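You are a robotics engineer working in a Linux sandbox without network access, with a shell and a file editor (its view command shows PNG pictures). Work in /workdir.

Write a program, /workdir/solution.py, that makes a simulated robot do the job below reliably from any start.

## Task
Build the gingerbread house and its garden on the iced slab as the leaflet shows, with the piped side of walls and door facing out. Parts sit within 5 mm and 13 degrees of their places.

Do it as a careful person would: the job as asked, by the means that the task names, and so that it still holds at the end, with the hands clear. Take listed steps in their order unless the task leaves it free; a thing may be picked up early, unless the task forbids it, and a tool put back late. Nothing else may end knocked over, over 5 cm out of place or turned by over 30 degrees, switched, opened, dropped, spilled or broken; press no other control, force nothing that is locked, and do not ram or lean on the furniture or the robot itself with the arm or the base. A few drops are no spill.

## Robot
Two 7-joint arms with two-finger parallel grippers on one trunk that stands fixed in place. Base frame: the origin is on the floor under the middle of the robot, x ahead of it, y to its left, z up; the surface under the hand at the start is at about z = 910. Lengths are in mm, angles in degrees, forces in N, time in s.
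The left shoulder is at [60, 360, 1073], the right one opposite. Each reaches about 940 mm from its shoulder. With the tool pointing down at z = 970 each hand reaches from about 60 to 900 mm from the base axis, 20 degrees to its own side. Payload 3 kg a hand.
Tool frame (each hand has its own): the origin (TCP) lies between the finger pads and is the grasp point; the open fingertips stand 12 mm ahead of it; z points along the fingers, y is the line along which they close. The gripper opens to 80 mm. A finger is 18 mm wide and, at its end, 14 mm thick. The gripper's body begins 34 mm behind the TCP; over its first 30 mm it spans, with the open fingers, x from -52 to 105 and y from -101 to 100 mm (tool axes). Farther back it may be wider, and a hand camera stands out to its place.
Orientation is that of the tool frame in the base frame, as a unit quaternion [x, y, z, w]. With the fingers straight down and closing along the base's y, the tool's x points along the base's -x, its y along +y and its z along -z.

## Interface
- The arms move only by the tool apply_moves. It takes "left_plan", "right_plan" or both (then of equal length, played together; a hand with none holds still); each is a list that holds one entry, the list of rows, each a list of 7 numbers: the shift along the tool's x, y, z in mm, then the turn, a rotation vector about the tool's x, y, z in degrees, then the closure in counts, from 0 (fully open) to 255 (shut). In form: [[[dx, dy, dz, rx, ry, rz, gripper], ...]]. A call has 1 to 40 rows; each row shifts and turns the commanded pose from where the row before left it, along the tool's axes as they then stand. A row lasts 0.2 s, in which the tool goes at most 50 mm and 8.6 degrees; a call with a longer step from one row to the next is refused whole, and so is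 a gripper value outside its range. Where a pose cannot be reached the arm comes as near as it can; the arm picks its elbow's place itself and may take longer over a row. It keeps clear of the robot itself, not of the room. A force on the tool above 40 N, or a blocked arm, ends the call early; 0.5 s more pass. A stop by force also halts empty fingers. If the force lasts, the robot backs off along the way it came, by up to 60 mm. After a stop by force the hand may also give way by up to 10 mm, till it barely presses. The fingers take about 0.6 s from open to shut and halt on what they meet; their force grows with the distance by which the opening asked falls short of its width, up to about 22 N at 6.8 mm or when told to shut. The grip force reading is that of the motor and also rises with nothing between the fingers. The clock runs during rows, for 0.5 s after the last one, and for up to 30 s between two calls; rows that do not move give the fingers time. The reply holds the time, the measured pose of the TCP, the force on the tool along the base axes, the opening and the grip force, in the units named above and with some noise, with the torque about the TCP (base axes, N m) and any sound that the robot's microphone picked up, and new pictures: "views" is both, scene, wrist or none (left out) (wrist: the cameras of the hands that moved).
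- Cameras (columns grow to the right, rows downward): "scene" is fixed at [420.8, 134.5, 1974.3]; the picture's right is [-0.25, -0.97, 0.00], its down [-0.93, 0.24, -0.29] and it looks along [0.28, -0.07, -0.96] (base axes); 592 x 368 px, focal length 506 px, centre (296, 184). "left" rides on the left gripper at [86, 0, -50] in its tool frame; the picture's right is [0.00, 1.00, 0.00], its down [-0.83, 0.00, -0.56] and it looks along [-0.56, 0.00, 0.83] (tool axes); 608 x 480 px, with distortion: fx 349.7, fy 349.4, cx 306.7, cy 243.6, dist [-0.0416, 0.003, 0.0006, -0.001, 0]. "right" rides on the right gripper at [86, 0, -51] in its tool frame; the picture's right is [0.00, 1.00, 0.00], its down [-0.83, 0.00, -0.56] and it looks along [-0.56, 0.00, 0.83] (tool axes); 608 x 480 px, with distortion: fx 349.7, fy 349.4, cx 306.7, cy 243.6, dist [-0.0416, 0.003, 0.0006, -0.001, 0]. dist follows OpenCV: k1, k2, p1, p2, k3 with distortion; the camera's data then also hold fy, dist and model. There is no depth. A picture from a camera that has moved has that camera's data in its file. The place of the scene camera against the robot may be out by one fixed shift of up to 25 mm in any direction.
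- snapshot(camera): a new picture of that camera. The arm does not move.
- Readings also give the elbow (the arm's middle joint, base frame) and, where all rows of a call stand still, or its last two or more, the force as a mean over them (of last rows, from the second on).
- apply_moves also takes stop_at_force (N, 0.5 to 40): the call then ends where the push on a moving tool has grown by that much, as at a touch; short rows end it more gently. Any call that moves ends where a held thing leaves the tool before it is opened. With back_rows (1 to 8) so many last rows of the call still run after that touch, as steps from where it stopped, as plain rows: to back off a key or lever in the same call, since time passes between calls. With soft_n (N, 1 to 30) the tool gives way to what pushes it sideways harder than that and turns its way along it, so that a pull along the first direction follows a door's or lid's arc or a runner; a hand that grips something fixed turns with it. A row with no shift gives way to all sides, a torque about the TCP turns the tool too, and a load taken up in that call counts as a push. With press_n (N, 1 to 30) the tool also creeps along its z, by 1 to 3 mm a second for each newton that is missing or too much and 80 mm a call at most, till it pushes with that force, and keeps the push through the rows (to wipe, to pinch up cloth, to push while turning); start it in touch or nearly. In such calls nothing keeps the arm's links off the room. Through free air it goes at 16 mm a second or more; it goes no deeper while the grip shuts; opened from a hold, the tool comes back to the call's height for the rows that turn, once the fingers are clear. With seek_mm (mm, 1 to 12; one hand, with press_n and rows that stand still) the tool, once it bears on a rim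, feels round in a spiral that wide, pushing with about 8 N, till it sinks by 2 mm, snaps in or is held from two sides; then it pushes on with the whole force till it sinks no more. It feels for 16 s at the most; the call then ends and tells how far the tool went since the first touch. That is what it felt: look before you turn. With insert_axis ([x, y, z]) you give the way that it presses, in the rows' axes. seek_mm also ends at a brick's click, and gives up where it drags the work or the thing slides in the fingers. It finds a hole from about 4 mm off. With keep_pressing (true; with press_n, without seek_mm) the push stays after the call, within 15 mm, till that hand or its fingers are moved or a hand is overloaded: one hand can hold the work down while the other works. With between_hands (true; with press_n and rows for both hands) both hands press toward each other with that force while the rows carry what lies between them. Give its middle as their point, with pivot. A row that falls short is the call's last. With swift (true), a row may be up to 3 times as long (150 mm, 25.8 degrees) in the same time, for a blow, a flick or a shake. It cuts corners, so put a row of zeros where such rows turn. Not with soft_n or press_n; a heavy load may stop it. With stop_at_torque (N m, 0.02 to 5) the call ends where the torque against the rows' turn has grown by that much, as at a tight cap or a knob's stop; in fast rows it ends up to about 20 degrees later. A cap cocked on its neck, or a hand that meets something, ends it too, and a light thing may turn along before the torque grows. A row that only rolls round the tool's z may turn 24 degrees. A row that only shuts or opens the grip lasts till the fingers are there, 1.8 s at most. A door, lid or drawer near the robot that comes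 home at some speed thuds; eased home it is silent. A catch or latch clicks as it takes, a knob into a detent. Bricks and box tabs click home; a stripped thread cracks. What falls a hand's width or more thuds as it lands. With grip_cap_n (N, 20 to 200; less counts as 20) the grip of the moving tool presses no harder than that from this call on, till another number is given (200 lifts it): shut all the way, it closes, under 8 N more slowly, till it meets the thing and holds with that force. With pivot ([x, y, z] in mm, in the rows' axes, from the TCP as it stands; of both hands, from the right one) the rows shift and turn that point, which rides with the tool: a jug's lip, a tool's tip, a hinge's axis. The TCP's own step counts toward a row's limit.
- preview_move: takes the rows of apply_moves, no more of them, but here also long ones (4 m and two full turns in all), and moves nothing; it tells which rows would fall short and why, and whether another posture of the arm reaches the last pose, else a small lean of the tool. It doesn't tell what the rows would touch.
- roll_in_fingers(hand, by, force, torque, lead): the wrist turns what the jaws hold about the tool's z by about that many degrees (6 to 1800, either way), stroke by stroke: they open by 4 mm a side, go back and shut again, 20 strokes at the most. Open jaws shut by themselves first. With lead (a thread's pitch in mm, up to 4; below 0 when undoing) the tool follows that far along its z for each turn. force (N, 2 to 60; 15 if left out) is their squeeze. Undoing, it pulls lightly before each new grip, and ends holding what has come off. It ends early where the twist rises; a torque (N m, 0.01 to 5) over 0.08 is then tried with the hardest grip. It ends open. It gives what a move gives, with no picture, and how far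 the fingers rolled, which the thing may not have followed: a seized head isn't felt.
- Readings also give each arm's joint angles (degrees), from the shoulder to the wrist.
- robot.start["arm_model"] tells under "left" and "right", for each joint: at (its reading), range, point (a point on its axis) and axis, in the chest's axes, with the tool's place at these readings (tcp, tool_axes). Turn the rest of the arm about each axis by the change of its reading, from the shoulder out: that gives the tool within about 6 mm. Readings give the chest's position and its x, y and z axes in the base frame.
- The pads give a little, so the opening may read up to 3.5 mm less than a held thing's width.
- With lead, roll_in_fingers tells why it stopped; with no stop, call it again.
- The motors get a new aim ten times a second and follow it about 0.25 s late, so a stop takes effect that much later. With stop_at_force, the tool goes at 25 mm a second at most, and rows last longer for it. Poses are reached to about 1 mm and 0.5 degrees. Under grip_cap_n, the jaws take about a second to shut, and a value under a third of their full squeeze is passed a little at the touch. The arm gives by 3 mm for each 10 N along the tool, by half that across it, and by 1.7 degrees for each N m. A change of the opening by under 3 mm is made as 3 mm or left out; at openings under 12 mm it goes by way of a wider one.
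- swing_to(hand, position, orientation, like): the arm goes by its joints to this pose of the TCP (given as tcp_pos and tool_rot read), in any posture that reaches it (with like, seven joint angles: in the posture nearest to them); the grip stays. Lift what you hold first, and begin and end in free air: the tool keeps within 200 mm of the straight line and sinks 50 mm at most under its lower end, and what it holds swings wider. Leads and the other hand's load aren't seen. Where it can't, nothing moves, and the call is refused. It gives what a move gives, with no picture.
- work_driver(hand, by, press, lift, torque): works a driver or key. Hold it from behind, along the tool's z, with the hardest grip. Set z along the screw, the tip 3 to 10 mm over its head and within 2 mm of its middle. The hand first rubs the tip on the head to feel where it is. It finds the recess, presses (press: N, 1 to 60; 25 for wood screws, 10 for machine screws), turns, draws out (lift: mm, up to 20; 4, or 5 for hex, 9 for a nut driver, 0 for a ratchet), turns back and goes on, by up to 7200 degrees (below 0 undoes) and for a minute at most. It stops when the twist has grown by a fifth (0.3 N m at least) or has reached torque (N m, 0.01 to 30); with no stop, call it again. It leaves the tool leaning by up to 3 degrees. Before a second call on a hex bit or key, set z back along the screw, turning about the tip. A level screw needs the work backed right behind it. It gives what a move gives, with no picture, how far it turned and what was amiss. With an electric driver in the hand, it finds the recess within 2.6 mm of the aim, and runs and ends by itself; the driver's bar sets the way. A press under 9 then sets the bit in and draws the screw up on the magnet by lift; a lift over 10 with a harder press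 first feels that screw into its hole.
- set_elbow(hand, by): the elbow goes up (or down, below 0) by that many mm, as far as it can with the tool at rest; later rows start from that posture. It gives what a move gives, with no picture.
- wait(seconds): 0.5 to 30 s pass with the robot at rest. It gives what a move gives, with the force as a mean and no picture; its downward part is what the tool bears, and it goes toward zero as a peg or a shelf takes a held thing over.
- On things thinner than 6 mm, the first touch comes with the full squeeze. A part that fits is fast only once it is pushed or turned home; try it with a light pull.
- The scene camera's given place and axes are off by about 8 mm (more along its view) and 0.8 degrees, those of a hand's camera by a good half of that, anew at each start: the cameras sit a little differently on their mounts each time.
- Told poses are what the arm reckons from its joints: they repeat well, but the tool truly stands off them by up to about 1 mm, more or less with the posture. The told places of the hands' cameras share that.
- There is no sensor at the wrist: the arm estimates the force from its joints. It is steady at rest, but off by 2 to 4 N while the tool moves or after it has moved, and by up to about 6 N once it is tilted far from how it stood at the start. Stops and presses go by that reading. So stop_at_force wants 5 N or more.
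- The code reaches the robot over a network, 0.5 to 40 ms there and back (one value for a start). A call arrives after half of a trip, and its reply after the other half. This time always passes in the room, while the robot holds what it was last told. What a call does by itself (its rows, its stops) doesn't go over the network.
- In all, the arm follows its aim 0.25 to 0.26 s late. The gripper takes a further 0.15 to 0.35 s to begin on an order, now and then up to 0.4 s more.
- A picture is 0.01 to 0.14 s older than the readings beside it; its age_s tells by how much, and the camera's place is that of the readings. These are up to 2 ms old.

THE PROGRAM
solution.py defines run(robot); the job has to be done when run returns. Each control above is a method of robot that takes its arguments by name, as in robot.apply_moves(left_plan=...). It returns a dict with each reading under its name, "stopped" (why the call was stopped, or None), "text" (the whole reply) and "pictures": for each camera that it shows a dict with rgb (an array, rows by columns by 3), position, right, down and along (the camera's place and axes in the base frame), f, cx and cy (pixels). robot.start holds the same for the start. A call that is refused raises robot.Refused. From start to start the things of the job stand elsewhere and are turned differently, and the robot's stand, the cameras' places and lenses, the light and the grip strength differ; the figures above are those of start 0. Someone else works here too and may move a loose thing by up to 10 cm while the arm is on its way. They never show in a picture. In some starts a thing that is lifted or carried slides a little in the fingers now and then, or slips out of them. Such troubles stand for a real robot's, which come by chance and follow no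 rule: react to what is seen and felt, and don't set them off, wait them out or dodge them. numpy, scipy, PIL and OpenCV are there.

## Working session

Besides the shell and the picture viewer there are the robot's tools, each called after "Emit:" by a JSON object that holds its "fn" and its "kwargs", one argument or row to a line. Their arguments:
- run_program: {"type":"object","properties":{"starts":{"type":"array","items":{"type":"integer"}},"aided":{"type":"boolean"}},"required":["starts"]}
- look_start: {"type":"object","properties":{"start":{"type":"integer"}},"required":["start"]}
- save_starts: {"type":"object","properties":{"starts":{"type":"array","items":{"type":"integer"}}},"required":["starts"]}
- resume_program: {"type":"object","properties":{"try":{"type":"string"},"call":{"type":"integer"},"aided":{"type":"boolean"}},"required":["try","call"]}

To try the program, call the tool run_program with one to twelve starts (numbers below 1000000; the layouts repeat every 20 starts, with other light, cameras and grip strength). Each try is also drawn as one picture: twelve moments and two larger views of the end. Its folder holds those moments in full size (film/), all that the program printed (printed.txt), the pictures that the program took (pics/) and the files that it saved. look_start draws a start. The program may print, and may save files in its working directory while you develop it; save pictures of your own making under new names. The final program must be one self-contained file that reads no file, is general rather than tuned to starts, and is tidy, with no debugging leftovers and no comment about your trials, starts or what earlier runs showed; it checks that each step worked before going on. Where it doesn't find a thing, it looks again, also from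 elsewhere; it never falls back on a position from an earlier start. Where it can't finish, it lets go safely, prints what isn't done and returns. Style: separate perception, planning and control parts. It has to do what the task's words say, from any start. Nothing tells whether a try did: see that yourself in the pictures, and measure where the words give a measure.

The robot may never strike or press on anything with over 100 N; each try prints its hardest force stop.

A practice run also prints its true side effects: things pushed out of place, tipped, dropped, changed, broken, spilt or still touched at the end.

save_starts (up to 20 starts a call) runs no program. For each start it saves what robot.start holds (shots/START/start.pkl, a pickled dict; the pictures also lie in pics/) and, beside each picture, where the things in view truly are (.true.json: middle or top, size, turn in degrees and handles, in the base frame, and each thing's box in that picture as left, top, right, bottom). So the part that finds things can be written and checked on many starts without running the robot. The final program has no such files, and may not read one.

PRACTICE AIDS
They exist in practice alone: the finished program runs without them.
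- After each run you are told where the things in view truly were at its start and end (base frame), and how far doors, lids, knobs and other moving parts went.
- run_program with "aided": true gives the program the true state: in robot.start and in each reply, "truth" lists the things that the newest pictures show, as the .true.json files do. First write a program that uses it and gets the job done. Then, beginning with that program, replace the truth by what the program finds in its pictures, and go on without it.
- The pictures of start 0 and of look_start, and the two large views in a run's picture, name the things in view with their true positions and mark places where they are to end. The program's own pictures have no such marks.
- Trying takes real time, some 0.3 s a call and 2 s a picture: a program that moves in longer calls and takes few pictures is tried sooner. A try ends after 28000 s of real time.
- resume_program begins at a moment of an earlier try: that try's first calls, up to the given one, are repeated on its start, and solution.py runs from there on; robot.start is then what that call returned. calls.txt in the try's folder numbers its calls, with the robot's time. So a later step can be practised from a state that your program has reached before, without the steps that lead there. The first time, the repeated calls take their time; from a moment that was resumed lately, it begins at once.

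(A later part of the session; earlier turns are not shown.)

```bash
cd /workdir; cat src/a_geometry.py src/b_kit.py
```

```text
"""Builds the gingerbread house and its garden on the iced slab, in the leaflet's order.

Both hand cameras are first calibrated on the slab's pattern of slots. The slab is drawn within
easy reach of both arms, every part is found, carried over its place, measured there by both
cameras, set in and checked, and at the end the slab is pushed back to where it stood.

Lengths are in mm, angles in degrees, and a pose is a 4 x 4 matrix in the base frame.
"""
import contextlib
import functools
import itertools
from dataclasses import dataclass

import cv2
import numpy as np
from scipy.spatial import ConvexHull, KDTree
from scipy.spatial.transform import Rotation

# --------------------------------------------------------------------------------------------
# Geometry
# --------------------------------------------------------------------------------------------

UP = np.array([0.0, 0.0, 1.0])
inverse = np.linalg.inv


def shift(x=0.0, y=0.0, z=0.0):
    pose = np.eye(4)
    pose[:3, 3] = x, y, z
    return pose


def twist(step):
    """The pose for a shift followed by a rotation vector, given as six numbers."""
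    pose = shift(*step[:3])
    pose[:3, :3] = cv2.Rodrigues(np.radians(step[3:]))[0]
    return pose


def untwist(pose):
    return np.r_[pose[:3, 3], Rotation.from_matrix(pose[:3, :3]).as_rotvec(degrees=True)]


def turn(x=0.0, y=0.0, z=0.0):
    return twist([0.0, 0.0, 0.0, x, y, z])


def apply(pose, points):
    """Points moved by a pose, or by each pose of a stack."""
    origin = pose[:3, 3] if pose.ndim == 2 else pose[:, None, :3, 3]
    return np.asarray(points, float) @ np.swapaxes(pose[..., :3, :3], -1, -2) + origin


def placed_at(point, pose):
    """The orientation of a pose at another point."""
    moved = pose.copy()
    moved[:3, 3] = point
    return moved


def about(point, pose):
    """A turn carried out about a point."""
    return shift(*point) @ pose @ shift(*-np.asarray(point))


def dot(a, b):
    return (a * b).sum(-1, keepdims=True)


def unit(vector):
    return vector / np.maximum(np.linalg.norm(vector, axis=-1, keepdims=True), 1e-9)


def angle_between(a, b):
    return np.degrees(np.arccos(np.clip(dot(unit(a), unit(b))[..., 0], -1, 1)))


def heading(vector):
    return np.degrees(np.arctan2(vector[1], vector[0]))


def aligning(a, b):
    """The least turn that takes the direction a to b."""
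    return turn(*(unit(np.cross(a, b)) * angle_between(a, b)))


def spread_turns(count):
    """Orientations spread evenly over all that there are."""
    steps = np.arange(count) + 0.5
    radii = np.sqrt([steps / count, 1 - steps / count])
    angles = 2 * np.pi * steps / [[np.sqrt(2)], [1.533751168755]]
    poses = np.tile(np.eye(4), (count, 1, 1))
    poses[:, :3, :3] = Rotation.from_quat(np.c_[(radii * np.sin(angles)).T, (radii * np.cos(angles)).T]).as_matrix()
    return poses


ANY_TURNS = spread_turns(1500)


def box(x, y, z):
    return np.array(list(itertools.product(x, y, z)), float)


def plate(outline, thickness=7.0):
    """A convex outline in (y, z), thickened along x."""
    return np.array([(x, y, z) for x in (-thickness / 2, thickness / 2) for y, z in outline], float)


def lathe(profile, sides=16):
    """A convex profile in (radius, z), turned about z."""
    angles = np.arange(sides) * 2 * np.pi / sides
    return np.array([(r * np.cos(a), r * np.sin(a), z) for r, z in profile for a in angles])


def mirrored(pieces):
    """Coloured pieces together with their mirror images in y."""
    return pieces + [(colour, corners * [1, -1, 1]) for colour, corners in pieces]


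class Shape:
    """A rigid shape made of convex pieces, each given as (colour, corner points).

    Its edges may be rounded by a bevel. Piping and stripes only count for its looks.
    """

    def __init__(self, pieces, bevel=0.0):
        self.pieces, self.bevel = pieces, bevel
        self.colours = np.array([colour for colour, _ in pieces])
        self.hulls = [ConvexHull(corners) for _, corners in pieces]
        planes = [np.unique(hull.equations.round(5), axis=0) for hull in self.hulls]
        self.planes = np.array([np.resize(p, (max(map(len, planes)), 4)) for p in planes])
        self.solid = ~np.isin(self.colours, ("piping", "stripe"))
        self.piece_middles = np.array([corners.mean(0) for _, corners in pieces])
        self.piece_radii = np.array([np.linalg.norm(c - c.mean(0), axis=1).max() for _, c in pieces])
        self.corners = np.vstack([corners for _, corners in itertools.compress(pieces, self.solid)])
        self.middle = (self.corners.min(0) + self.corners.max(0)) / 2
        self.radius = np.linalg.norm(self.corners - self.middle, axis=1).max()

    def distance(self, points):
        """A lower bound of each point's distance from the shape, negative inside it."""
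        planes = self.planes[self.solid]
        heights = points @ planes[..., :3].reshape(-1, 3).T + planes[..., 3].ravel()
        return heights.reshape(len(points), *planes.shape[:2]).max(2).min(1)

    def edges(self):
        """Points along the exposed edges, their directions, both faces' normals and their colours."""
        rows = []
        for colour, hull in zip(self.colours, self.hulls):
            for face, others in enumerate(hull.neighbors):
                for corner, other in enumerate(others):
                    normals = hull.equations[[face, other], :3]
                    if other < face or normals[0] @ normals[1] > 0.9999:
                        continue
                    a, b = hull.points[np.delete(hull.simplices[face], corner)]
                    count = round(np.linalg.norm(b - a) / 2.5)
                    rows += [(a + (b - a) * (k + 0.5) / count, unit(b - a), normals, colour) for k in range(count)]
        columns = [np.array(column) for column in zip(*rows)]
        exposed = self.distance(columns[0]) > -0.01
        return [column[exposed] for column in columns]

    def cloud(self):
        """Points that cover the surface, for clearance checks."""
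        spacing = 3.0 if self.radius < 100 else 7.0
        points = []
        for hull in itertools.compress(self.hulls, self.solid):
            for a, b, c in hull.points[hull.simplices]:
                count = int(max(np.linalg.norm([b - a, c - a, c - b], axis=1)) / spacing) + 1
                u, v = np.triu_indices(count + 1)
                points.append(a + (u[:, None] * (b - a) + (count - v)[:, None] * (c - a)) / count)
        points = np.vstack(points)
        points = points[np.unique(np.round(points / spacing), axis=0, return_index=True)[1]]
        return np.vstack([self.corners, points[self.distance(points) > -0.5]])

    def hit(self, origin, rays):
        """Where unit rays from one origin first enter the shape: distance and piece."""
        towards = self.piece_middles - origin
        along = rays @ towards.T
        ray, piece = np.nonzero((towards ** 2).sum(1) - along ** 2 < self.piece_radii ** 2)
        planes = self.planes[piece]
        slope = np.einsum("nmk,nk->nm", planes[..., :3], rays[ray]) + 1e-12
        cross = -(planes[..., :3] @ origin + planes[..., 3]) / slope
        enter = np.where(slope < 0, cross, -np.inf).max(1)
        met = (enter > 25) & (enter < np.where(slope > 0, cross, np.inf).min(1))
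        depth = np.full(along.shape, np.inf)
        depth[ray[met], piece[met]] = enter[met]
        return depth.min(1), depth.argmin(1)


def resting_height(shape, orientation):
    """How high the middle of a shape lies above the surface that it rests on."""
    return -apply(orientation, shape.corners - shape.middle)[:, 2].min()


class Thing:
    """A shape at its believed pose, known by some of its colours. It moves with its carrier."""

    def __init__(self, name, shape, colours=(), pose=None):
        self.name, self.shape, self.colours = name, shape, colours
        self.carrier, self.local = None, pose

    @property
    def pose(self):
        return self.local if self.carrier is None else self.carrier.pose @ self.local

    @pose.setter
    def pose(self, pose):
        self.local = pose if self.carrier is None else inverse(self.carrier.pose) @ pose

    @property
    def middle(self):
        return apply(self.pose, self.shape.middle)

    @property
    def known(self):
        return self.local is not None

    def put_on(self, carrier):
        pose = self.pose
        self.carrier = carrier
        self.pose = pose

    def forget(self):
        self.carrier = self.local = None


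# --------------------------------------------------------------------------------------------
# The kit. A flat part's frame lies in the middle of its foot, with the piped face towards -x.
# The slab's frame lies on the icing, in the middle of the house.
# --------------------------------------------------------------------------------------------

TABLE = 910.0
SLAB_HEIGHT = 18.0
SLOT_DEPTH = 8.0
FINGERTIP = 12.0
FACING, ACROSS, UPRIGHT = np.eye(3)


def slot(x, y, size_x, size_y):
    return "dark", box((x - size_x / 2, x + size_x / 2), (y - size_y / 2, y + size_y / 2), (-1, 0))


def spot(x, y, radius):
    return "dark", lathe([(radius, -1), (radius, 0)], 16 if radius > 8 else 12) + [x, y, 0]


def square(half_width, heights):
    return box((-half_width, half_width), (-half_width, half_width), heights)


def window(y, z):
    return "piping", box((-4.1, -3), y, z)


def bead(colour, start, end, width=2.2):
    """A line piped on the face between two points in (y, z)."""
    aside = unit(np.subtract(end, start))[::-1] * [width / 2, -width / 2]
    return colour, plate([start - aside, start + aside, end + aside, end - aside], 1.0) - [3.6, 0, 0]


def on_both_faces(pieces):
    return pieces + [(colour, corners * [-1, 1, 1]) for colour, corners in pieces]


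def arch(radius, steps):
    return [(radius * np.cos(a), 34 + radius * np.sin(a)) for a in np.linspace(0, np.pi, steps + 1)]


def tree(colour, top, joint):
    """A tree biscuit: two halves with a slit between them, joined between two heights."""
    tiers = [[(15.9, 0), (15.9, 10.8)], [(15.9, 10.8), (29.3, 12.2), (29.1, 13.7), (17.1, 34.3)],
             [(17.1, 34.3), (23.3, 35), (22.9, 36.5), (12.1, 55)], [(12.1, 55), (16.3, 55.7), (16.1, 57.2), top]]
    halves = [(colour, plate(tier + [(4.25, tier[0][1]), (4.25, tier[-1][1])])) for tier in tiers]
    dashes = [bead("stripe", *ends) for ends in (((7, 20.3), (23, 17.3)), ((7, 41.3), (18.3, 38.7)), ((6.8, 61.3), (12, 58.7)))]
    return Shape(mirrored(halves + on_both_faces(dashes)) + [(colour, box((-3.5, 3.5), (-4.3, 4.3), joint))], 0.8)


def scallops(cusps, bulge):
    """A row of piped scallops along the top of a roof panel."""
    line = [(cusps + rise, x + along) for x in range(-52, 52, 13) for along, rise in ((0, 0), (4.2, bulge), (8.8, bulge))]
    beads = [bead("piping", *ends, 1.8) for ends in itertools.pairwise([*line, (cusps, 52)])]
    return [(colour, apply(shift(z=2.7) @ turn(y=90), corners)) for colour, corners in beads]


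def banded(colour, radius, length, band_colour, bands, width):
    """A rod along z with coloured bands round it."""
    rings = [(band_colour, lathe([(radius + 0.1, z - width / 2), (radius + 0.1, z + width / 2)], 12)) for z in bands]
    return Shape([(colour, lathe([(radius, 0), (radius, length)], 12))] + rings)


SLAB = Shape(
    [("white", box((-164.5, 79.5), (-130, 130), (-SLAB_HEIGHT, -0.02))),
     *[("black", box(x, y, (-SLAB_HEIGHT, -2))) for x, y in (
         ((-166.5, -164), (-132, 132)), ((79, 81.5), (-132, 132)), ((-164, 79), (-132, -129)), ((-164, 79), (129, 132)))],
     slot(42, 0, 8.5, 105.5), slot(-42, 0, 8.5, 105.5), slot(-53.5, 0, 8.5, 33.5), slot(10, -86, 23.5, 23.5),
     slot(-80, 94, 8.5, 33.5), slot(-80, 94, 33.5, 8.5)]
    + mirrored([slot(0, 46, 84, 8.5), slot(-149, 74, 8.5, 61.5), spot(-149, 26, 5.75)])
    + [spot(-97, y, 11.9) for y in (-40, -75, -110)]
    + [spot(-67 - 15 * k, 4 if k % 2 else -4, 5.95) for k in range(7)])
GABLE = Shape(mirrored([
    ("brown", plate([(0, 0), (52, 0), (52, 58.3), (7.2, 93), (0, 85.6)])),
    ("brown", plate([(52, 46.3), (63, 56.7), (59, 65.4), (57.6, 65.7), (52, 58.3)])),
    window((25.4, 43), (23.4, 45))]), 0.9)
STAR = box((-4,), range(-6, 7, 2), range(60, 73, 2))
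SIDE_WALL = Shape([("brown", box((-3.5, 3.5), (-37.3, 37.3), (0, 56)))]
                  + mirrored([window((7.3, 27), (21.3, 43))]), 0.9)
DOOR = Shape([("cocoa", plate([(16, 0), (-16, 0)] + arch(16, 8)))]
             + [bead("piping", *ends) for ends in itertools.pairwise([(12.2, 9), *arch(12.2, 6), (-12.2, 9)])], 0.9)
FENCE = Shape([("brown", box((-3.5, 3.5), (-30, 30), (0, 30)))]
              + [("brown", plate([(y - 6, 30), (y + 6, 30), (y, 38)])) for y in range(-24, 25, 12)]
              + on_both_faces([bead("piping", (y, 10.5), (y, 32)) for y in range(-24, 25, 12)]
                              + [bead("piping", (-27, 20), (27, 20))]), 0.5)
GREEN_TREE = tree("green", (8.3, 69), (0, 36.5))
WHITE_TREE = tree("white", (4.3, 78), (37.5, 78))
CHIMNEY = Shape([("brown", square(11, (0, 102))), ("white", square(11.2, (102, 111)))]
                + [("piping", square(11.5, (z - 0.6, z + 0.6))) for z in range(20, 93, 12)], 1.2)
ROOF = Shape([("brown", box((-55, 55), (-25, 25), (0, 6))), ("pink", lathe([(9, 5), (9, 22), (7, 24)]))]
             + mirrored(scallops(5.2, 3.8) + scallops(17.2, 3.8)), 0.8)
STICK = banded("white", 5, 62, "stripe", np.arange(6) * 10 + 6, 5)
WAFER = banded("wood", 6.5, 112, "chocolate", np.arange(9) * 12 + 8, 3.6)
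GUMDROPS = {colour: Shape([(colour, lathe([(10, 0), (11, 1), (10.4, 15), (7.2, 22)]))])
            for colour in ("red", "green", "yellow")}

RACK = Shape([("wood", box((-256, 30), (-192, 73), (-12, 0))), ("wood", box((-252, 26), (-188, 69), (0, 8)))])
BOARD = Shape([("wood", box((-113, 177), (-44, 225), (-12, 0))), ("wood", box((-15, 15), (110, 203), (0, 14))),
               ("wood", box((48, 168), (-7, 7), (0, 4.5)))]
              + mirrored([("wood", box((x - 4, x + 4), (7, 12.5), (0, 14))) for x in (72, 144)]))
BACKDROP = Shape([("white", np.vstack([box((110, 500), (-290, 290), (-SLAB_HEIGHT,)),
                                       box((270, 500), (-290, 290), (230,))]))])


@functools.lru_cache(maxsize=None)
def hand_shape(gap):
    """The gripper, its camera and the wrist in the tool frame, at a given opening."""
    y = gap / 2
    fingers = mirrored([
        ("hand", box((-9, 9), (y, y + 14), (-6, 12))),
        ("hand", np.vstack([box((-9, 9), (y, y + 14), (-6,)), box((-10.5, 10.5), (y + 8, y + 26), (-24, -36))]))])
    camera = [(x, y, z) for x, z in ((70, -70), (82, -87), (107, -70), (95, -52)) for y in (-19, 19)]
    return Shape(fingers + [("hand", corners) for corners in (
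        np.vstack([box((-18, 18), (-98, 98), (-34,)), box((-23, 23), (-102, 102), (-45, -110))]),
        box((-52, -20), (-19, 19), (-46, -88)),
        np.array(camera, float),
        np.vstack([box((20,), (-7, 7), (-92, -104)), box((80,), (-7, 7), (-70, -82))]),
        lathe([(48, -100), (48, -260)], 8))])


@dataclass(frozen=True, eq=False)
class Grip:
    """A way to hold a part: the tool's pose in the part's frame."""
    pose: np.ndarray
    width: float
    cost: float


@dataclass(frozen=True, eq=False)
class Span:
    """A place where a part can be pinched at all, and by how much the fingers may tilt there."""
    closing: np.ndarray
    width: float
    middle: tuple
    tilt: int = 45


@dataclass(frozen=True, eq=False)
class Kind:
    """What is known of a sort of part: its looks, its symmetries, how it is held and how it may lie.

    Its grips are made for setting it in; its spans serve once it has fallen. The fingers shut on
    most parts with a capped force, but squeeze what even that would crush only by so many
    millimetres. A brittle part does not bear the grip of both hands at once.
    """
    shape: Shape
    colours: tuple
    symmetries: np.ndarray
    grips: list
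    spans: list
    rests: list
    squeeze: float = 0.0
    brittle: bool = False

    @property
    def round(self):
        return len(self.symmetries) > 12


def pinches(closing, width, points, tilts, backs=(0,), cost=0.0, towards=-UP):
    """Grips at points, coming from a direction tilted about the closing line, the TCP a little back."""
    grips = []
    for (rank, point), tilt, back, flip in itertools.product(enumerate(points), tilts, backs, (1, -1)):
        y, z = flip * np.asarray(closing, float), apply(turn(*np.multiply(closing, tilt)), towards)
        pose = shift(*(point - back * z))
        pose[:3, :3] = np.c_[np.cross(y, z), y, z]
        grips.append(Grip(pose, width, cost + 0.3 * rank + (tilt / 35) ** 2 + back / 5))
    return grips


def spins(count):
    return np.array([turn(z=360 * k / count) for k in range(count)])


def rod_symmetries(length):
    return np.concatenate([spins(24), spins(24) @ about((0, 0, length / 2), turn(y=180))])


def by_faces(points):
    return pinches(FACING, 7, points, range(-45, 46, 15))


def by_edges(width, points):
    return pinches(ACROSS, width, points, (-15, 15, *range(-60, 61, 10)), cost=1.0)


def across(width, heights, tilt=45):
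    return [Span(ACROSS, width, (0, 0, z), tilt) for z in heights]


def upright(height, places):
    return [Span(UPRIGHT, height, (0, y, height / 2)) for y in places]


def faces(places, heights):
    return [Span(FACING, 7, point) for point in box((0,), places, heights)]


FLAT_RESTS = [turn(), turn(y=90), turn(y=-90)]
TREE_SPANS = (across(58.5, [13], 15) + across(46.5, [36], 15) + across(32, [0.5, 3], 30)
              + faces((-11, 11), (10, 28, 46)) + faces([0], [62]))
GABLES = Kind(GABLE, ("brown", "piping"), spins(1), by_faces([(0, 0, 72), (0, 0, 78), (0, -20, 66), (0, 20, 66)]),
              upright(66, (-50, 50)) + faces((-42, -20, 0, 20, 42), (10, 32, 54)) + faces((-15, 15), [72]), FLAT_RESTS)
SIDE_WALLS = Kind(SIDE_WALL, ("brown", "piping"), spins(1), by_faces([(0, 0, 43), (0, 0, 48), (0, -14, 46), (0, 14, 46)]),
                  across(74.6, (10, 28, 46)) + upright(56, (-30, -15, 0, 15, 30)) + faces((-27, 0, 27), (10, 28, 46)), FLAT_RESTS)
DOORS = Kind(DOOR, ("cocoa", "piping"), spins(1), by_edges(32, [(x, 0, z) for x in (-2, -4, -6, -7.5) for z in (27, 31)]),
             across(32, (4, 14, 24)) + upright(50, [0]) + faces((-7, 7), (8, 24, 38)), FLAT_RESTS, brittle=True)
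FENCES = Kind(FENCE, ("brown", "piping"), spins(2), by_faces([(0, 0, 27)]) + by_edges(60, [(0, 0, 24), (0, 0, 28)]),
              across(60, (4, 22)) + upright(38, (-18, 6, 18)) + faces((-21, 0, 21), (9, 24)), FLAT_RESTS[:2])
GREEN_TREES = Kind(GREEN_TREE, ("green", "stripe"), spins(2), by_faces([(0, 0, 54), (0, 0, 60)]),
                   TREE_SPANS + upright(69, [0]), FLAT_RESTS[:2])
WHITE_TREES = Kind(WHITE_TREE, ("white", "stripe"), spins(2), by_faces([(0, 16, 54), (0, 16, 59), (0, 0, 68)]),
                   TREE_SPANS, FLAT_RESTS[:2])
CHIMNEYS = Kind(CHIMNEY, ("brown", "piping"), spins(4), pinches(ACROSS, 22, [(0, 0, 92), (0, 0, 100)], range(0, 61, 15)),
                across(22, (4, 15, 40, 65, 90, 106)), [turn(), turn(y=90)])
ROOFS = Kind(ROOF, ("brown", "piping", "pink"), spins(2),
             [grip for spin in spins(12)[:6] for grip in
              pinches(spin[:3, 1], 18, [(0, 0, 17)], (0, -15, 15, -28, 28, -38, 38, -48, 48), backs=(4, 7, 9.5))],
             [Span(ACROSS, 50, (x, 0, 3)) for x in (-46, -25, 25, 46)]
             + [Span(UPRIGHT, 6, point) for point in box((-45, -25, 25, 45), (-14, 14), [3])], [turn(), turn(y=180)])
STICKS = Kind(STICK, ("stripe",), rod_symmetries(62), pinches(ACROSS, 10, [(0, 0, 49), (0, 0, 55)], range(0, 61, 15)),
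              across(10, (3, 12, 31, 50, 59)), [turn(), turn(y=90)], 1.8)
WAFERS = Kind(WAFER, ("chocolate", "wood"), rod_symmetries(112),
              pinches(ACROSS, 13, [(0, 0, z) for z in (56, 44, 68, 32, 80)], range(0, 46, 15), backs=(7.5, 9), towards=FACING),
              across(13, (32, 44, 56, 68, 80)), [turn(y=90)], 0.7)
GUMDROP_KINDS = {colour: Kind(shape, (colour,), spins(24),
                              pinches(ACROSS, 21, [(0, 0, 10), (0, 0, 13)], range(0, 81, 10), backs=(7, 9))
                              + pinches(ACROSS, 21, [(0, 0, 10)], (0, 20, 40, 60), (7, 9), towards=UP),
                              across(21, [11]) + upright(22, [0]), [turn(), turn(y=90), turn(y=180)])
                 for colour, shape in GUMDROPS.items()}


class Part(Thing):
    """A part of the kit: where the kit holds it, where it belongs on the slab and how it gets there.

    On its way in it is lined up at each of the stages, given as offsets from its seat.
    """

    def __init__(self, name, kind, tray, home, seat, stages=((0, 0, SLOT_DEPTH + 3),)):
        super().__init__(name, kind.shape, kind.colours)
        self.kind, self.tray, self.home = kind, tray, home
        self.seat, self.stages = shift(z=-SLOT_DEPTH) @ seat, np.array(stages, float)
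        self.failed_widths = []


class World:
    """Everything on the table, with the parts in the order of the leaflet's steps."""

    def __init__(self):
        self.slab = Thing("slab", SLAB, ("dark",))
        self.backdrop = Thing("leaflet", BACKDROP)
        self.rack = rack = Thing("rack", RACK, ("wood",))
        self.board = board = Thing("board", BOARD, ("wood",))
        self.trays = [self.slab, rack, board]
        between_gables, over_tree = ((0, 0, 70), (0, 0, 11)), ((0, 0, 73), (0, 0, 11))
        self.parts = [
            Part("plain gable", GABLES, rack, shift(), shift(42) @ turn(z=180)),
            Part("star gable", GABLES, rack, shift(-45), shift(-42)),
            Part("left side wall", SIDE_WALLS, rack, shift(-90), shift(0, 46) @ turn(z=-90), between_gables),
            Part("right side wall", SIDE_WALLS, rack, shift(-135), shift(0, -46) @ turn(z=90), between_gables),
            Part("chimney", CHIMNEYS, board, shift(), shift(10, -86)),
            Part("door", DOORS, rack, shift(-150, -135), shift(-53.5), ((-45, 0, 25), (0, 0, 11))),
            Part("right roof panel", ROOFS, board, shift(108, 90, 10), shift(0, -32.2, 73.6) @ turn(x=37.6), ((0, 0, 14),)),
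            Part("left roof panel", ROOFS, board, shift(108, 175, 10), shift(0, 32.2, 73.6) @ turn(x=-37.6), ((0, 0, 14),)),
            Part("wafer roll", WAFERS, board, None, shift(-56, 0, 94.8) @ turn(y=90), ((0, 0, 14),)),
            Part("green tree", GREEN_TREES, rack, shift(0, -135), shift(-80, 94)),
            Part("white tree", WHITE_TREES, rack, shift(-75, -135), shift(-80, 94) @ turn(z=90), over_tree),
            *[Part(f"{colour} gumdrop", GUMDROP_KINDS[colour], board, None, shift(-97, y))
              for colour, y in (("red", -40), ("green", -75), ("yellow", -110))],
            Part("right fence", FENCES, rack, shift(-225), shift(-149, -74)),
            Part("left fence", FENCES, rack, shift(-180), shift(-149, 74)),
            Part("left stick", STICKS, board, shift(0, 180), shift(-149, 26)),
            Part("right stick", STICKS, board, shift(0, 130), shift(-149, -26))]

    def scene(self, *left_out):
        return [thing for thing in self.trays + self.parts if thing.known and thing not in left_out]

    def load(self, carrier):
        return [part for part in self.parts if part.carrier is carrier]

    def slots(self, tray):
        """The shapes and places of the parts for which a tray has slots."""
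        if tray is self.slab:
            return [(part.shape, part.seat) for part in self.parts]
        return [(part.shape, part.home) for part in self.parts if part.tray is tray and part.home is not None]
```

```bash
cd /workdir; cat src/d_planning.py
```

```text
# --------------------------------------------------------------------------------------------
# Planning: reach, clearance, routes, viewpoints and grasps
# --------------------------------------------------------------------------------------------

DOWN = turn(y=180)
STANDOFF = 60.0
FULL_REACH = 712.0
UPPER_ARM, FOREARM, WRIST_OFFSET, WRIST_TO_TCP = 326.6, 392.8, 88.0, 207.0
HAND_BALLS = np.array([(0, y, -70, 45) for y in (-68, -23, 23, 68)]
                      + [(88, 0, -70, 32), (0, 0, -15, 45), (0, 0, -140, 55), (0, 0, -215, 62)], float)
SHUT_TIP = box((-9, 9), (-14, 14), (FINGERTIP,))
PUSH_PLAY = 4.0
UNDERSIDE = unit(box((-1, 0, 1), (-1, 0, 1), (-1,)))


class Posture:
    """How an arm stands, elbow up, for each of a stack of tool poses."""

    def __init__(self, shoulder, poses):
        self.poses = poses = np.reshape(poses, (-1, 4, 4))
        axis = poses[:, :3, 2]
        forearm = unit(poses[:, :3, 3] - WRIST_TO_TCP * axis - shoulder)
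        for _ in range(4):
            outwards = unit(forearm - axis * dot(forearm, axis))
            wrist = poses[:, :3, 3] - WRIST_TO_TCP * axis - WRIST_OFFSET * outwards
            along, span = unit(wrist - shoulder), np.linalg.norm(wrist - shoulder, axis=1, keepdims=True)
            above, length = unit(UP - along * along[:, 2:]), np.clip(span, 200, UPPER_ARM + FOREARM - 1)
            ahead = (UPPER_ARM ** 2 - FOREARM ** 2 + length ** 2) / (2 * length)
            rise = np.sqrt(UPPER_ARM ** 2 - ahead ** 2)
            slope = np.arctan2(rise, length - ahead) + np.radians(12.1)
            forearm = along * np.cos(slope) - above * np.sin(slope)
        elbow = shoulder + ahead * along + rise * above
        self.reach, self.bend = span[:, 0], angle_between(forearm, axis)
        self.swivel = angle_between(np.cross(forearm, axis), np.cross(above, along))
        roll = np.degrees(np.arctan2(dot(outwards, poses[:, :3, 1]), -dot(outwards, poses[:, :3, 0])))[:, 0]
        self.roll = (225 - np.sign(shoulder[1]) * roll) % 360 - 225
        self.links = np.stack([elbow + (wrist - elbow) * share for share in np.linspace(0, 1, 6)], 1)

    @property
    def strain(self):
        """Zero for an easy pose, growing towards the joints' ends, and infinite beyond them."""
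        shares = np.array([(self.reach - 680) / (FULL_REACH - 680), (400 - self.reach) / 100, (40 - self.bend) / 32,
                           (self.bend - 140) / 25, (self.swivel - 60) / 50, (np.abs(self.roll + 45) - 120) / 35])
        return np.where(shares.max(0) > 1, np.inf, 2 * (np.maximum(shares, 0) ** 2).sum(0))

    @property
    def underside(self):
        return np.concatenate([self.links[:, k, None] + 70 * UNDERSIDE for k in (3, 4, 5)], 1)

    def balls(self):
        """Centres and radii of balls that cover the arm."""
        centres = np.concatenate([self.links, apply(self.poses, HAND_BALLS[:, :3])], 1)
        return centres, np.r_[np.full(self.links.shape[1], 75), HAND_BALLS[:, 3]]

    def room_from(self, other):
        """For each pose, the distance to the nearest part of another arm's postures."""
        (mine, radii), (theirs, _) = self.balls(), other.balls()
        distances = np.linalg.norm(mine[:, None, :, None] - theirs[None, :, None], axis=-1)
        return (distances - radii[:, None] - radii).min((1, 2, 3))

    def forearm_room(self, other):
        """For each pose, the forearm's distance from another arm in its pose of the same index."""
        theirs, radii = other.balls()
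        return (np.linalg.norm(self.links[:, :, None] - theirs[:, None], axis=-1) - 75 - radii).min((1, 2))


class HeightMap:
    """The heights that a travelling hand has to stay above: the things' tops with a margin."""

    CELL, CORNER, SIZE = 4.0, np.array([0.0, -900.0]), (350, 450)

    def __init__(self, things, margin, lowest):
        tops = np.full(self.SIZE, -np.inf, np.float32)
        for thing in things:
            points = apply(thing.pose, thing.shape.cloud)
            np.maximum.at(tops, self.cells(points), points[:, 2])
        width = 2 * round(margin / self.CELL) + 1
        grown = cv2.dilate(tops, cv2.getStructuringElement(cv2.MORPH_ELLIPSE, (width, width)))
        self.heights = np.maximum(grown + margin, lowest)

    def cells(self, points):
        cells = np.clip(((points[..., :2] - self.CORNER) / self.CELL).astype(int), 0, np.subtract(self.SIZE, 1))
        return cells[..., 0], cells[..., 1]

    def lift(self, posture, points):
        """How far each pose has to rise for the arm, and points that ride on the tool, to be clear."""
        points = np.concatenate([apply(posture.poses, points), posture.underside], 1)
        return np.maximum((self.heights[self.cells(points)] - points[..., 2]).max(1), 0)


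def hand_points(gap):
    cloud = hand_shape(10 * int(np.ceil(gap / 10))).cloud
    return cloud[cloud[:, 2] > -112]


def stride(a, b):
    """The length of a move, with a degree counted as five millimetres."""
    step = untwist(inverse(a) @ b)
    return max(np.linalg.norm(step[:3]), 5 * np.linalg.norm(step[3:]))


def blend(a, b, share):
    return a @ twist(share * untwist(inverse(a) @ b))


def glide(shoulder, start, end):
    """Close poses from start to end in a straight line, rolling the way that the wrist can follow."""
    tilt = aligning(start[:3, 2], end[:3, 2])
    roll = untwist(inverse(tilt @ start) @ end)[5]
    paths = []
    for way in (roll, roll - np.copysign(360, roll)):
        shares = np.linspace(0, 1, int(max(stride(start, end), 5 * abs(way)) / 12) + 2)
        paths.append(np.array([placed_at(start[:3, 3] + share * (end - start)[:3, 3],
                                         twist(share * untwist(tilt)) @ start @ turn(z=share * way)) for share in shares]))
    return min(paths, key=lambda path: np.abs(np.diff(Posture(shoulder, path).roll)).max() > 180)


def eased(shoulder, path):
    """The path with the tool leaning outwards wherever the arm would not reach otherwise."""
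    path = path.copy()
    for _ in range(40):
        for k in np.nonzero(Posture(shoulder, path).reach > FULL_REACH + 1)[0]:
            axis = unit(np.cross(path[k, :3, 3] - shoulder, UP))
            path[k] = about(path[k, :3, 3], turn(*axis)) @ path[k]
    return path


def route(shoulder, start, end, points, heights):
    """A path that rises as far as needed, crosses over all that is in the way, and comes down."""
    path = glide(shoulder, start, end)
    for _ in range(3):
        levels = path[:, 2, 3] + heights.lift(Posture(shoulder, eased(shoulder, path)), points)
        path[:, 2, 3] = np.minimum(np.maximum.accumulate(levels), np.maximum.accumulate(levels[::-1])[::-1])
        steps = np.arange(len(path))
        path[:, 2, 3] = (path[:, 2, 3] - 12 * np.abs(steps[:, None] - steps)).max(1)
    rise, descent = glide(shoulder, start, path[0]), glide(shoulder, path[-1], end)
    return np.concatenate([[start], eased(shoulder, np.concatenate([rise[1:-1], path, descent[1:-1]])), [end]])


class Viewpoints:
    """The poses from which an arm's camera can look at a point, clear of the scene and the other arm."""

    def __init__(self, shoulder, point, distances, heights, other=None):
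        grid = np.array(list(itertools.product(range(-180, 180, 15), range(25, 100, 10), distances, (0, -14, 14))))
        azimuth, depression = np.radians(grid[:, :2].T)
        sights = np.c_[np.cos(depression) * np.cos(azimuth), np.cos(depression) * np.sin(azimuth), -np.sin(depression)]
        eyes = point - grid[:, 2:3] * sights
        poses = np.tile(np.eye(4), (len(grid), 1, 1))
        poses[:, :3, :3] = Rotation.from_euler("ZY", np.c_[grid[:, 0], 124 + grid[:, 1] + grid[:, 3]], True).as_matrix()
        poses[:, :3, 3] = eyes - poses[:, :3, :3] @ CAMERA_IN_TOOL[:3, 3]
        costs = Posture(shoulder, poses).strain + np.abs(grid[:, 3]) / 20
        keep = np.nonzero(np.isfinite(costs))[0]
        posture = Posture(shoulder, poses[keep])
        free = heights.lift(posture, hand_points(80)[::3]) <= 0
        keep = keep[free if other is None else free & (posture.room_from(other) > 35)]
        self.point, self.poses, self.eyes, self.costs = point, poses[keep], eyes[keep], costs[keep]

    def nearest(self, azimuth, depression):
        """The pose that looks most nearly in the given direction."""
        wish = apply(turn(z=azimuth) @ turn(y=depression), (1, 0, 0))
        askew = (np.degrees(np.arctan2(-self.poses[:, 0, 1], self.poses[:, 1, 1])) - azimuth + 180) % 360 - 180
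        return self.poses[np.argmin(self.costs + angle_between(self.point - self.eyes, wish) / 6 + np.abs(askew) / 30)]

    def best_for(self, sights, start):
        """The pose whose pictures tell most about a thing's pose.

        Each sight gives the thing at one of its stations, the other things, and another eye that sees it there.
        """
        known = [np.diag(np.array([5, 5, 5, 8, 8, 8]) ** -2.0) + information(*sight) for sight in sights]
        costs = self.costs + np.array([stride(start, pose) for pose in self.poses]) / 500
        lever = np.r_[1, 1, 1, np.full(3, np.radians(sights[0][0].shape.radius))] ** 2
        tried = []
        for k in np.argsort(costs):
            if len(tried) < 30 and all(np.linalg.norm(self.eyes[k] - self.eyes[j]) > 70 for _, j in tried):
                doubts = [np.diag(inverse(before + information(thing, others, self.eyes[k]))) @ lever
                          for before, (thing, others, _) in zip(known, sights)]
                tried.append((3 * np.log(doubts).mean() + costs[k], k))
        return self.poses[min(tried)[1]]


def information(thing, others, eye):
    """The normal matrix that a picture from eye would add to the fit of a thing's pose."""
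    total = np.zeros((6, 6))
    for colour in thing.colours:
        local, across = outline(thing, colour, others, eye)
        pull = across / dot(across, across)
        slopes = np.c_[pull, np.radians(np.cross(local - thing.shape.middle, pull))]
        total += slopes.T @ slopes
    return total


class Surroundings:
    """The things near some poses of a part, for exact checks of a hand's clearance."""

    def __init__(self, world, part, poses):
        things, middles, backdrop = world.scene(part), apply(poses, [part.shape.middle]), world.backdrop
        near = [thing for thing in things if np.linalg.norm(thing.middle - middles, axis=-1).min() < thing.shape.radius + 170]
        self.trays = [(inverse(thing.pose), thing.shape) for thing in near if not isinstance(thing, Part)]
        self.edges, self.points = (
            np.vstack([np.zeros((0, 3))] + [apply(thing.pose, thing.shape.cloud if of_parts else thing.shape.edges[0])
                                            for thing in near if isinstance(thing, Part) == of_parts])
            for of_parts in (False, True))
        self.backdrop, self.heights = backdrop, HeightMap(things, 10, TABLE + 20)

    def room(self, pose, gap):
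        """The hand's distance from the surroundings, up to 8 mm; that from table and trays counts double."""
        corners = apply(pose, hand_shape(gap).corners)
        low = corners[corners[:, 2] < TABLE + 32]
        room = 2 * min([corners[:, 2].min() - TABLE]
                       + [shape.distance(apply(back, low)).min() for back, shape in self.trays if len(low)])
        if room > 1:
            room = min(room, hand_room(pose, gap, self.points))
        return min(room, 2 * hand_room(pose, gap, self.edges)) if room > 1 else room

    def hindrance(self, shoulder, tools):
        """For each tool pose, the cost of the arm's strain and of its nearness to the scene and the leaflet."""
        posture = Posture(shoulder, tools)
        corners = apply(inverse(self.backdrop.pose) @ tools, hand_shape(40).corners)
        depths = -self.backdrop.shape.distance(corners.reshape(-1, 3)).reshape(len(tools), -1).min(1)
        costs = np.maximum(posture.strain, Posture(shoulder, shift(z=20) @ tools).strain) + np.maximum(depths, 0) / 10
        return np.where(self.heights.lift(posture, np.zeros((0, 3))) > 0, np.inf, costs)


def hand_room(pose, gap, points):
    """The hand's distance from points, counted up to 8 mm."""
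    local = pose[:3, :3].T @ (points - pose[:3, 3]).T
    x, y, z = np.abs(local[0]), np.abs(local[1]), local[2]
    near = ((z < -26) & (((x < 31) & (y < 110)) | ((y < 27) & (x < 115)))) | ((z < 20) & (x < 19) & (y < gap / 2 + 34))
    return hand_shape(gap).distance(local.T[near]).min(initial=8.0) if near.any() else 8.0


@dataclass
class Hold:
    """An arm's grip on a part at some pose, and the opening with which the fingers come or go."""
    cost: float
    arm: object
    grip: Grip
    part: np.ndarray
    gap: int

    @property
    def tool(self):
        return self.part @ self.grip.pose


class Station:
    """One end of a part's way: the poses that it may have there, each with a cost.

    Where it is picked up, it may be lying otherwise till the fingers shut.
    """

    def __init__(self, world, part, poses, costs, lying=None):
        self.part, self.poses, self.costs, self.lying = part, poses, costs, lying
        self.around = Surroundings(world, part, poses)

    @functools.cache
    def arm_costs(self, arm, grip):
        across = np.maximum(-self.poses[:, 1, 3] * np.sign(arm.shoulder[1]), 0) / 100
        return self.around.hindrance(arm.shoulder, self.poses @ grip.pose) + self.costs + across

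    def best_hold(self, arm, grip, limit):
        """The hold with this arm and grip that is easiest and has most room, if one costs less than limit."""
        best, costs = None, self.arm_costs(arm, grip)
        for k in np.argsort(costs):
            if not costs[k] < limit:
                break
            tool = self.poses[k] @ grip.pose
            own_points = apply(self.poses[k] if self.lying is None else self.lying, self.part.shape.cloud)
            shut_room = self.around.room(tool, round(grip.width))
            for play in (9, 6, 3.5):
                gap, cost = min(80, round(grip.width + 2 * play)), costs[k] + (9 - play) / 6
                needed = max(6 / (max(limit - cost, 0) + 1), 1)
                room = min(shut_room, 2 * hand_room(tool, gap, own_points)) if cost < limit and shut_room > needed else 0
                for step in (0, 15, 35, STANDOFF):
                    for way in (tool @ shift(z=-step), shift(z=step) @ tool)[:1 + bool(step)]:
                        room = min(room, self.around.room(way, gap)) if room > needed else room
                if room > needed:
                    limit = cost + max(6 / room - 1, 0)
                    best = Hold(limit, arm, grip, self.poses[k], gap)
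        return best


def level(kind, pose):
    """The pose that looks the same for a sort of part and has its y axis most nearly level."""
    if kind.round:
        return pose @ turn(z=heading(pose[2, :2]))
    return min(pose @ kind.symmetries, key=lambda same: abs(same[2, 1]))


def tip_towards(pose, direction):
    """The shift of a tool that brings the fingertips' foremost edge in a direction to where the TCP was."""
< truncated lines 292-297 >
...se)[2, :3]
    for span in part.kind.spans:
        towards, tilts = unit(down - span.closing * (down @ span.closing)), range(-span.tilt, span.tilt + 1, 15)
        for depth in (2.3, 6) * bool(towards @ down > 0.6):
            cost = 4 - depth / 6 + 3 * part.failed_widths.count(span.width)
            grips += [Grip(shift(*depth * towards) @ grip.pose @ tip_towards(grip.pose, towards), grip.width, grip.cost)
                      for grip in pinches(span.closing, span.width, [span.middle], tilts, cost=cost, towards=towards)]
    return grips


def source_of(world, part):
    """Where a part is picked up. A lying rod swings into line as the fingers shut."""
    poses = level(part.kind, part.pose) @ part.kind.symmetries
    swings = (0, -12, 12, -24, 24) if part.kind is WAFERS else (0,)
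    return Station(world, part, np.concatenate([about(part.middle, turn(z=swing)) @ poses for swing in swings]),
                   np.repeat(np.abs(swings) / 4, len(poses)), part.pose)


def plan_transfer(arms, grips, source, target, limit=24.0):
    """The holds, at pick and put, with which one hand most easily takes a part from a source to a target."""
    options = [(grip.cost + source.arm_costs(arm, grip).min() + target.arm_costs(arm, grip).min(), arm, grip)
               for arm, grip in itertools.product(arms, grips)]
    best = None
    for bound, arm, grip in sorted(options, key=lambda option: option[0]):
        if bound >= limit:
            break
        pick = source.best_hold(arm, grip, limit - grip.cost - target.arm_costs(arm, grip).min())
        put = pick and target.best_hold(arm, grip, limit - grip.cost - pick.cost)
        if put:
            best, limit = [pick, put], grip.cost + pick.cost + put.cost - 0.3
    return best


@functools.cache
def room_between_hands(giving, taking):
    """How near two hands on one part come to each other while one arrives and the other leaves."""
    points, other = hand_points(giving.width + 18)[::3], hand_shape(min(80, round(taking.width + 18)))
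    return min(other.distance(apply(inverse(taking.pose @ shift(z=-come)) @ giving.pose @ shift(z=-go), points)).min()
               for come, go in ((0, 0), (30, 0), (STANDOFF, 0), (0, 30), (0, STANDOFF)))


def meeting(part, pick, put, spot, heights):
    """The cost and the part's pose for passing it from one hand to the other above a spot."""
    poses = ANY_TURNS @ shift(*-part.shape.middle)
    poses[:, :3, 3] += spot
    slants = np.array([angle_between((poses @ hold.grip.pose)[:, :3, 2], -UP) for hold in (pick, put)])
    poses, costs = poses[slants.max(0) < 110], ((slants / 60) ** 2).sum(0)[slants.max(0) < 110]
    if not len(poses):
        return np.inf, None
    poses[:, 2, 3] += np.max([heights.lift(Posture(hold.arm.shoulder, poses @ hold.grip.pose), hand_shape(80).corners)
                              for hold in (pick, put)], 0)
    for back in (0, 2 * STANDOFF):
        giver, taker = (Posture(hold.arm.shoulder, poses @ hold.grip.pose @ shift(z=-back)) for hold in (pick, put))
        room = np.minimum(giver.forearm_room(taker), taker.forearm_room(giver))
        costs = costs + (giver.strain + taker.strain) / 2 + np.maximum(60 - room, 0) / 10
    return costs.min(), poses[costs.argmin()]


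def plan_handover(arms, grips, source, target, spot, heights, limit=36.0):
    """The holds with which one hand picks a part up and gives it above a spot, and the other takes and puts it."""
    picks, puts = (list(filter(None, (station.best_hold(arm, grip, 16) for arm, grip in itertools.product(arms, choice))))
                   for station, choice in ((source, grips), (target, source.part.kind.grips)))
    pairs = [(pick.grip.cost + pick.cost + 2 * (put.grip.cost + put.cost), pick, put)
             for pick, put in itertools.product(picks, puts) if pick.arm is not put.arm]
    best = None
    for bound, pick, put in sorted(pairs, key=lambda pair: pair[0])[:600]:
        room = room_between_hands(pick.grip, put.grip) if bound < limit else 0
        if room > 5 and bound + 40 / room < limit:
            cost, pose = meeting(source.part, pick, put, spot, heights)
            if bound + 40 / room + cost < limit:
                give, take = (Hold(cost, hold.arm, hold.grip, pose, min(80, round(hold.grip.width + 18))) for hold in (pick, put))
                best, limit = [pick, give, take, put], bound + 40 / room + cost - 0.5
    return best


def seat_of(world, part):
    """Where a part may be let go in or just over its seat."""
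    seats, lifts = world.slab.pose @ part.seat @ part.kind.symmetries, (0, 2, 4, 6)
    return Station(world, part, np.concatenate([shift(z=lift) @ seats for lift in lifts]), np.repeat(lifts, len(seats)))


def settled(part, pose, trays):
    """A part's pose after it has sunk straight onto the tray or the table under its middle."""
    above = np.r_[apply(pose, part.shape.middle)[:2], TABLE + 100]
    surface = max(above[2] - cast(trays, above, above - UP[None])[0][0], TABLE)
    return shift(z=surface - apply(pose, part.shape.corners)[:, 2].min()) @ pose


def clearance(part, pose, things):
    """The least distance of a part at a pose from things, leaving out what it merely rests on."""
    points = apply(shift(z=3) @ pose, part.shape.cloud)
    return min((thing.shape.distance(apply(inverse(thing.pose), points)).min() for thing in things
                if np.linalg.norm(thing.middle - points[0]) < thing.shape.radius + 2 * part.shape.radius + 15), default=15)


def in_slabs_way(world, points, margin=0.0):
    """Whether any of the points lies on the slab or where it may be drawn to."""
    points = apply(inverse(world.slab.pose), points)[..., :2]
    return (np.abs(points - (-105, 0)) < np.add((225, 170), margin)).all(-1).any()


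def onward_costs(arms, world, part, poses):
    """For poses that differ only in place and heading, how hard one arm would find the way on to the part's seat."""
    poses = poses @ inverse(poses[0]) @ level(part.kind, poses[0])
    source, target = Station(world, part, poses, 0), seat_of(world, part)
    costs = [grip.cost + source.arm_costs(arm, grip) + target.arm_costs(arm, grip).min()
             for arm, grip in itertools.product(arms, all_grips(part, poses[0])) if target.arm_costs(arm, grip).min() < 12]
    return np.min([np.full(len(poses), 20), *costs], 0)


def parking_for(arms, world, part, rest, beside_slab=False):
    """Where a part may be let go lying in a given way: on a free spot of the board or near the table's front.

    A gumdrop may lean a little, since it then drops onto its foot.
    """
    others = [thing for thing in world.scene(part) if thing is not world.board]
    points = np.vstack([apply(thing.pose, thing.shape.cloud) for thing in others])
    zones = [apply(world.board.pose, box(range(-88, -57, 10), range(25, 160, 10), (0,)))] * int(part.shape.radius < 60)
    zones += [box((430,), range(y, y + 200, 20), (TABLE,)) for y in ((-320, 140) if beside_slab else (-200, 20))]
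    leans = (0, 10, 20, 30) if part.kind in GUMDROP_KINDS.values() else (0,)
    lies_so = level(part.kind, part.pose)[2] @ level(part.kind, rest)[2] > 0.95
    goals, costs = [], []
    for spots in zones:
        spot = max(spots, key=lambda spot: np.linalg.norm((points - spot)[:, :2], axis=1).min())
        futile = lies_so and np.linalg.norm((part.middle - spot)[:2]) < 20
        for yaw, lean in itertools.product(range(0, 360, 15), leans):
            goal = placed_at(spot, turn(z=yaw) @ turn(y=-lean) @ rest) @ shift(*-part.shape.middle)
            goals.append(shift(z=1) @ settled(part, goal, [world.board]))
            in_the_way = beside_slab and in_slabs_way(world, apply(goal, part.shape.corners), 10)
            costs.append((lean / 15) ** 2 + 8 * futile + max(12 - clearance(part, goals[-1], others), 0)
                         + max(3 - clearance(part, goals[-1], [world.board]), 0) * 5 + 100 * in_the_way)
    onward = np.repeat(onward_costs(arms, world, part, np.array(goals[::len(leans)])), len(leans))
    return Station(world, part, np.array(goals), costs + (onward - onward.min()) / 2)


def openness(arms, part, pose, obstacles):
    """How well a part lies for being taken, in mm: with room from the points that stand higher, and within easy reach."""
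    points = apply(pose, part.shape.cloud)
    room = KDTree(obstacles[obstacles[:, 2] > points[:, 2].min() + 3, :2]).query(points[:, :2])[0].min()
    reach = min(np.linalg.norm(points.mean(0) - arm.shoulder) for arm in arms)
    return min(room, 70) - max(reach - 640, 0) / 3


def drag_moves(arms, world, part):
    """The level moves that bring a part into the open, over known table and past other things, best first."""
    others, trays = world.scene(part), world.trays
    obstacles = np.vstack([apply(thing.pose, thing.shape.cloud) for thing in others])
    least, before = min(clearance(part, part.pose, others), 2) - 1.5, openness(arms, part, part.pose, obstacles)
    ups = [pose[:3, :3] @ rest[2, :3] for pose in part.pose @ part.kind.symmetries for rest in part.kind.rests]
    flat = about(part.middle, aligning(max(ups, key=lambda up: up[2]), UP)) @ part.pose
    options = []
    for way in np.vstack([(tray.pose @ spins(24 if tray is world.slab else 4))[:, :3, 0] for tray in trays]):
        for length in range(10, 261, 10):
            end = settled(part, shift(*length * way) @ flat, trays)
            safe = np.abs(apply(np.array([end, part.pose]), [part.shape.middle])[:, 0, :2] - (650, 0)) / (230, 420)
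            if safe[0].max() > max(safe[1].max(), 1) or clearance(part, shift(*length * way) @ part.pose, others) < least:
                break
            gain = openness(arms, part, end, obstacles) - before
            options += [(length / 8 - gain, length * way)] * bool(gain > 5)
    return [move for _, move in sorted(options, key=lambda option: option[0])]


def plan_stroke(arms, world, part, tools, move):
    """The arm, the tool pose (of the given ones) and the move with which shut fingertips come down and go along."""
    around = Surroundings(world, part, np.array([part.pose, shift(*move) @ part.pose]))
    costs = np.array([around.hindrance(arm.shoulder, tools) + around.hindrance(arm.shoulder, shift(*move) @ tools)
                      for arm in arms]) + np.arange(len(tools)) / 50
    steps = [*np.linspace(0, 1, 6)[:, None] * move, 30 * UP, 60 * UP, move + 30 * UP]
    for a, t in zip(*np.unravel_index(np.argsort(costs, None), costs.shape)):
        if costs[a, t] < 20 and all(around.room(shift(*step) @ tools[t], 0) > 3 for step in steps):
            return arms[a], tools[t], move
    return None


def pushing_tools(part, way):
    """Tool poses with the shut fingertips just behind a part that is to go a given way, the lowest and most upright first."""
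    frame = shift(*part.middle) @ turn(z=heading(way))
    cloud, tools = apply(inverse(frame) @ part.pose, part.shape.cloud), []
    low, high = cloud[:, 2].min(), cloud[:, 2].max()
    leans = ((0, 0), (0, 15), (15, 0), (-15, 0), (0, -10), (0, 30), (30, 0), (-30, 0))
    for height, lean, spin in itertools.product(np.arange(low + 2, high - 4, 6), leans, spins(4)):
        orientation = turn(*lean) @ DOWN @ spin
        tip, back = apply(orientation, SHUT_TIP), -orientation[:3, 2]
        beside = cloud[cloud[:, 2] > height - 1]
        beside = beside - np.outer(beside[:, 2] - height, back / back[2])
        if ((np.abs(beside[:, 1]) < 8) & (beside[:, 2] > height + 3)).sum() > 10:
            rear = beside[np.abs(beside[:, 1]) < 17, 0].min() - PUSH_PLAY
            tools.append(frame @ shift(rear - tip[:, 0].max(), -tip[:, 1].mean(), height - tip[:, 2].min()) @ orientation)
    return np.array(tools)


def dragging_tools(part):
    """Tool poses with the shut fingertips on top of a part."""
    cloud = apply(part.pose, part.shape.cloud)
    spots = (part.middle + box(*[np.array([0, -0.4, 0.4]) * part.shape.radius] * 2, (0,)))[:, :2]
    under = [cloud[np.linalg.norm(cloud[:, :2] - spot, axis=1) < 5] for spot in spots]
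    tops = [np.r_[points[:, :2].mean(0), points[:, 2].max()] for points in under if len(points) > 3]
    return np.array([shift(*top) @ spin @ lean @ tip_towards(lean, -UP) for top in tops
                     for lean in (turn(y=180), turn(y=200), turn(y=160), turn(y=220)) for spin in spins(12)])


def plan_shove(arms, world, part):
    """The stroke that brings a part into the open, and how deep the fingertips bear on it.

    They push it from behind if there is room for them, and else drag it from above.
    """
    moves, on_top = drag_moves(arms, world, part)[:60], dragging_tools(part)
    pushes = ((pushing_tools(part, unit(move)), move + PUSH_PLAY * unit(move), 0) for move in moves)
    drags = ((on_top, move, 1.2 if part.kind.squeeze else 3) for move in moves[:30])
    for tools, move, depth in itertools.chain(pushes, drags):
        stroke = len(tools) and plan_stroke(arms, world, part, tools, move)
        if stroke:
            return *stroke, depth
    return None


def plan_nudge(arms, world, part):
    """The stroke that pushes a part, which leans in its slot, back onto its foot."""
    top = 0.8 * part.shape.corners[:, 2].max() * UP
    move = (apply(world.slab.pose @ part.seat, top) - apply(part.pose, top)) * (1, 1, 0)
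    way = unit(move)
    start = apply(part.pose, top) - 100 * way
    start += (min(cast([part], start, start + way[None])[0][0], 100) - 9) * way
    leans = [turn(z=heading(way)) @ turn(y=tilt) @ spin for tilt in range(160, 119, -10) for spin in spins(2)]
    tools = np.array([shift(*start + aside * np.cross(way, UP)) @ lean @ tip_towards(lean, way)
                      for aside in (0, -8, 8) for lean in leans])
    return plan_stroke(arms, world, part, tools, move + 7.5 * way)


def footprint_room(tray, others, move):
    """The least distance from other things that a tray keeps while it slides by a level move."""
    points = np.vstack([apply(thing.pose, thing.shape.cloud) for thing in others])
    points = apply(inverse(tray.pose), points[points[:, 2] < TABLE + 25])
    low, high = tray.shape.corners.min(0)[:2], tray.shape.corners.max(0)[:2]
    steps = np.linspace(0, 1, 12)[:, None, None] * (move @ tray.pose[:3, :3])[:2]
    return np.maximum(low - points[:, :2] + steps, points[:, :2] - steps - high).max(2).min()


def plan_draw(tray, shoulder, point, reach, others):
    """The shortest slide of a tray, clear of other things, that brings a point on it within reach of a shoulder."""
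    moves = box(range(0, -241, -8), range(-32, 33, 8), (0,))
    excess = np.linalg.norm((apply(tray.pose, point) + moves - shoulder)[:, :2], axis=1) - reach
    costs = np.linalg.norm(moves * [1, 1.5, 1], axis=1) + 20 * np.maximum(excess, 0)
    wanted = min(footprint_room(tray, others, np.zeros(3)), 8)
    return moves[min(np.argsort(costs)[:100],
                     key=lambda k: costs[k] + 15 * max(wanted - footprint_room(tray, others, moves[k]), 0))]
```

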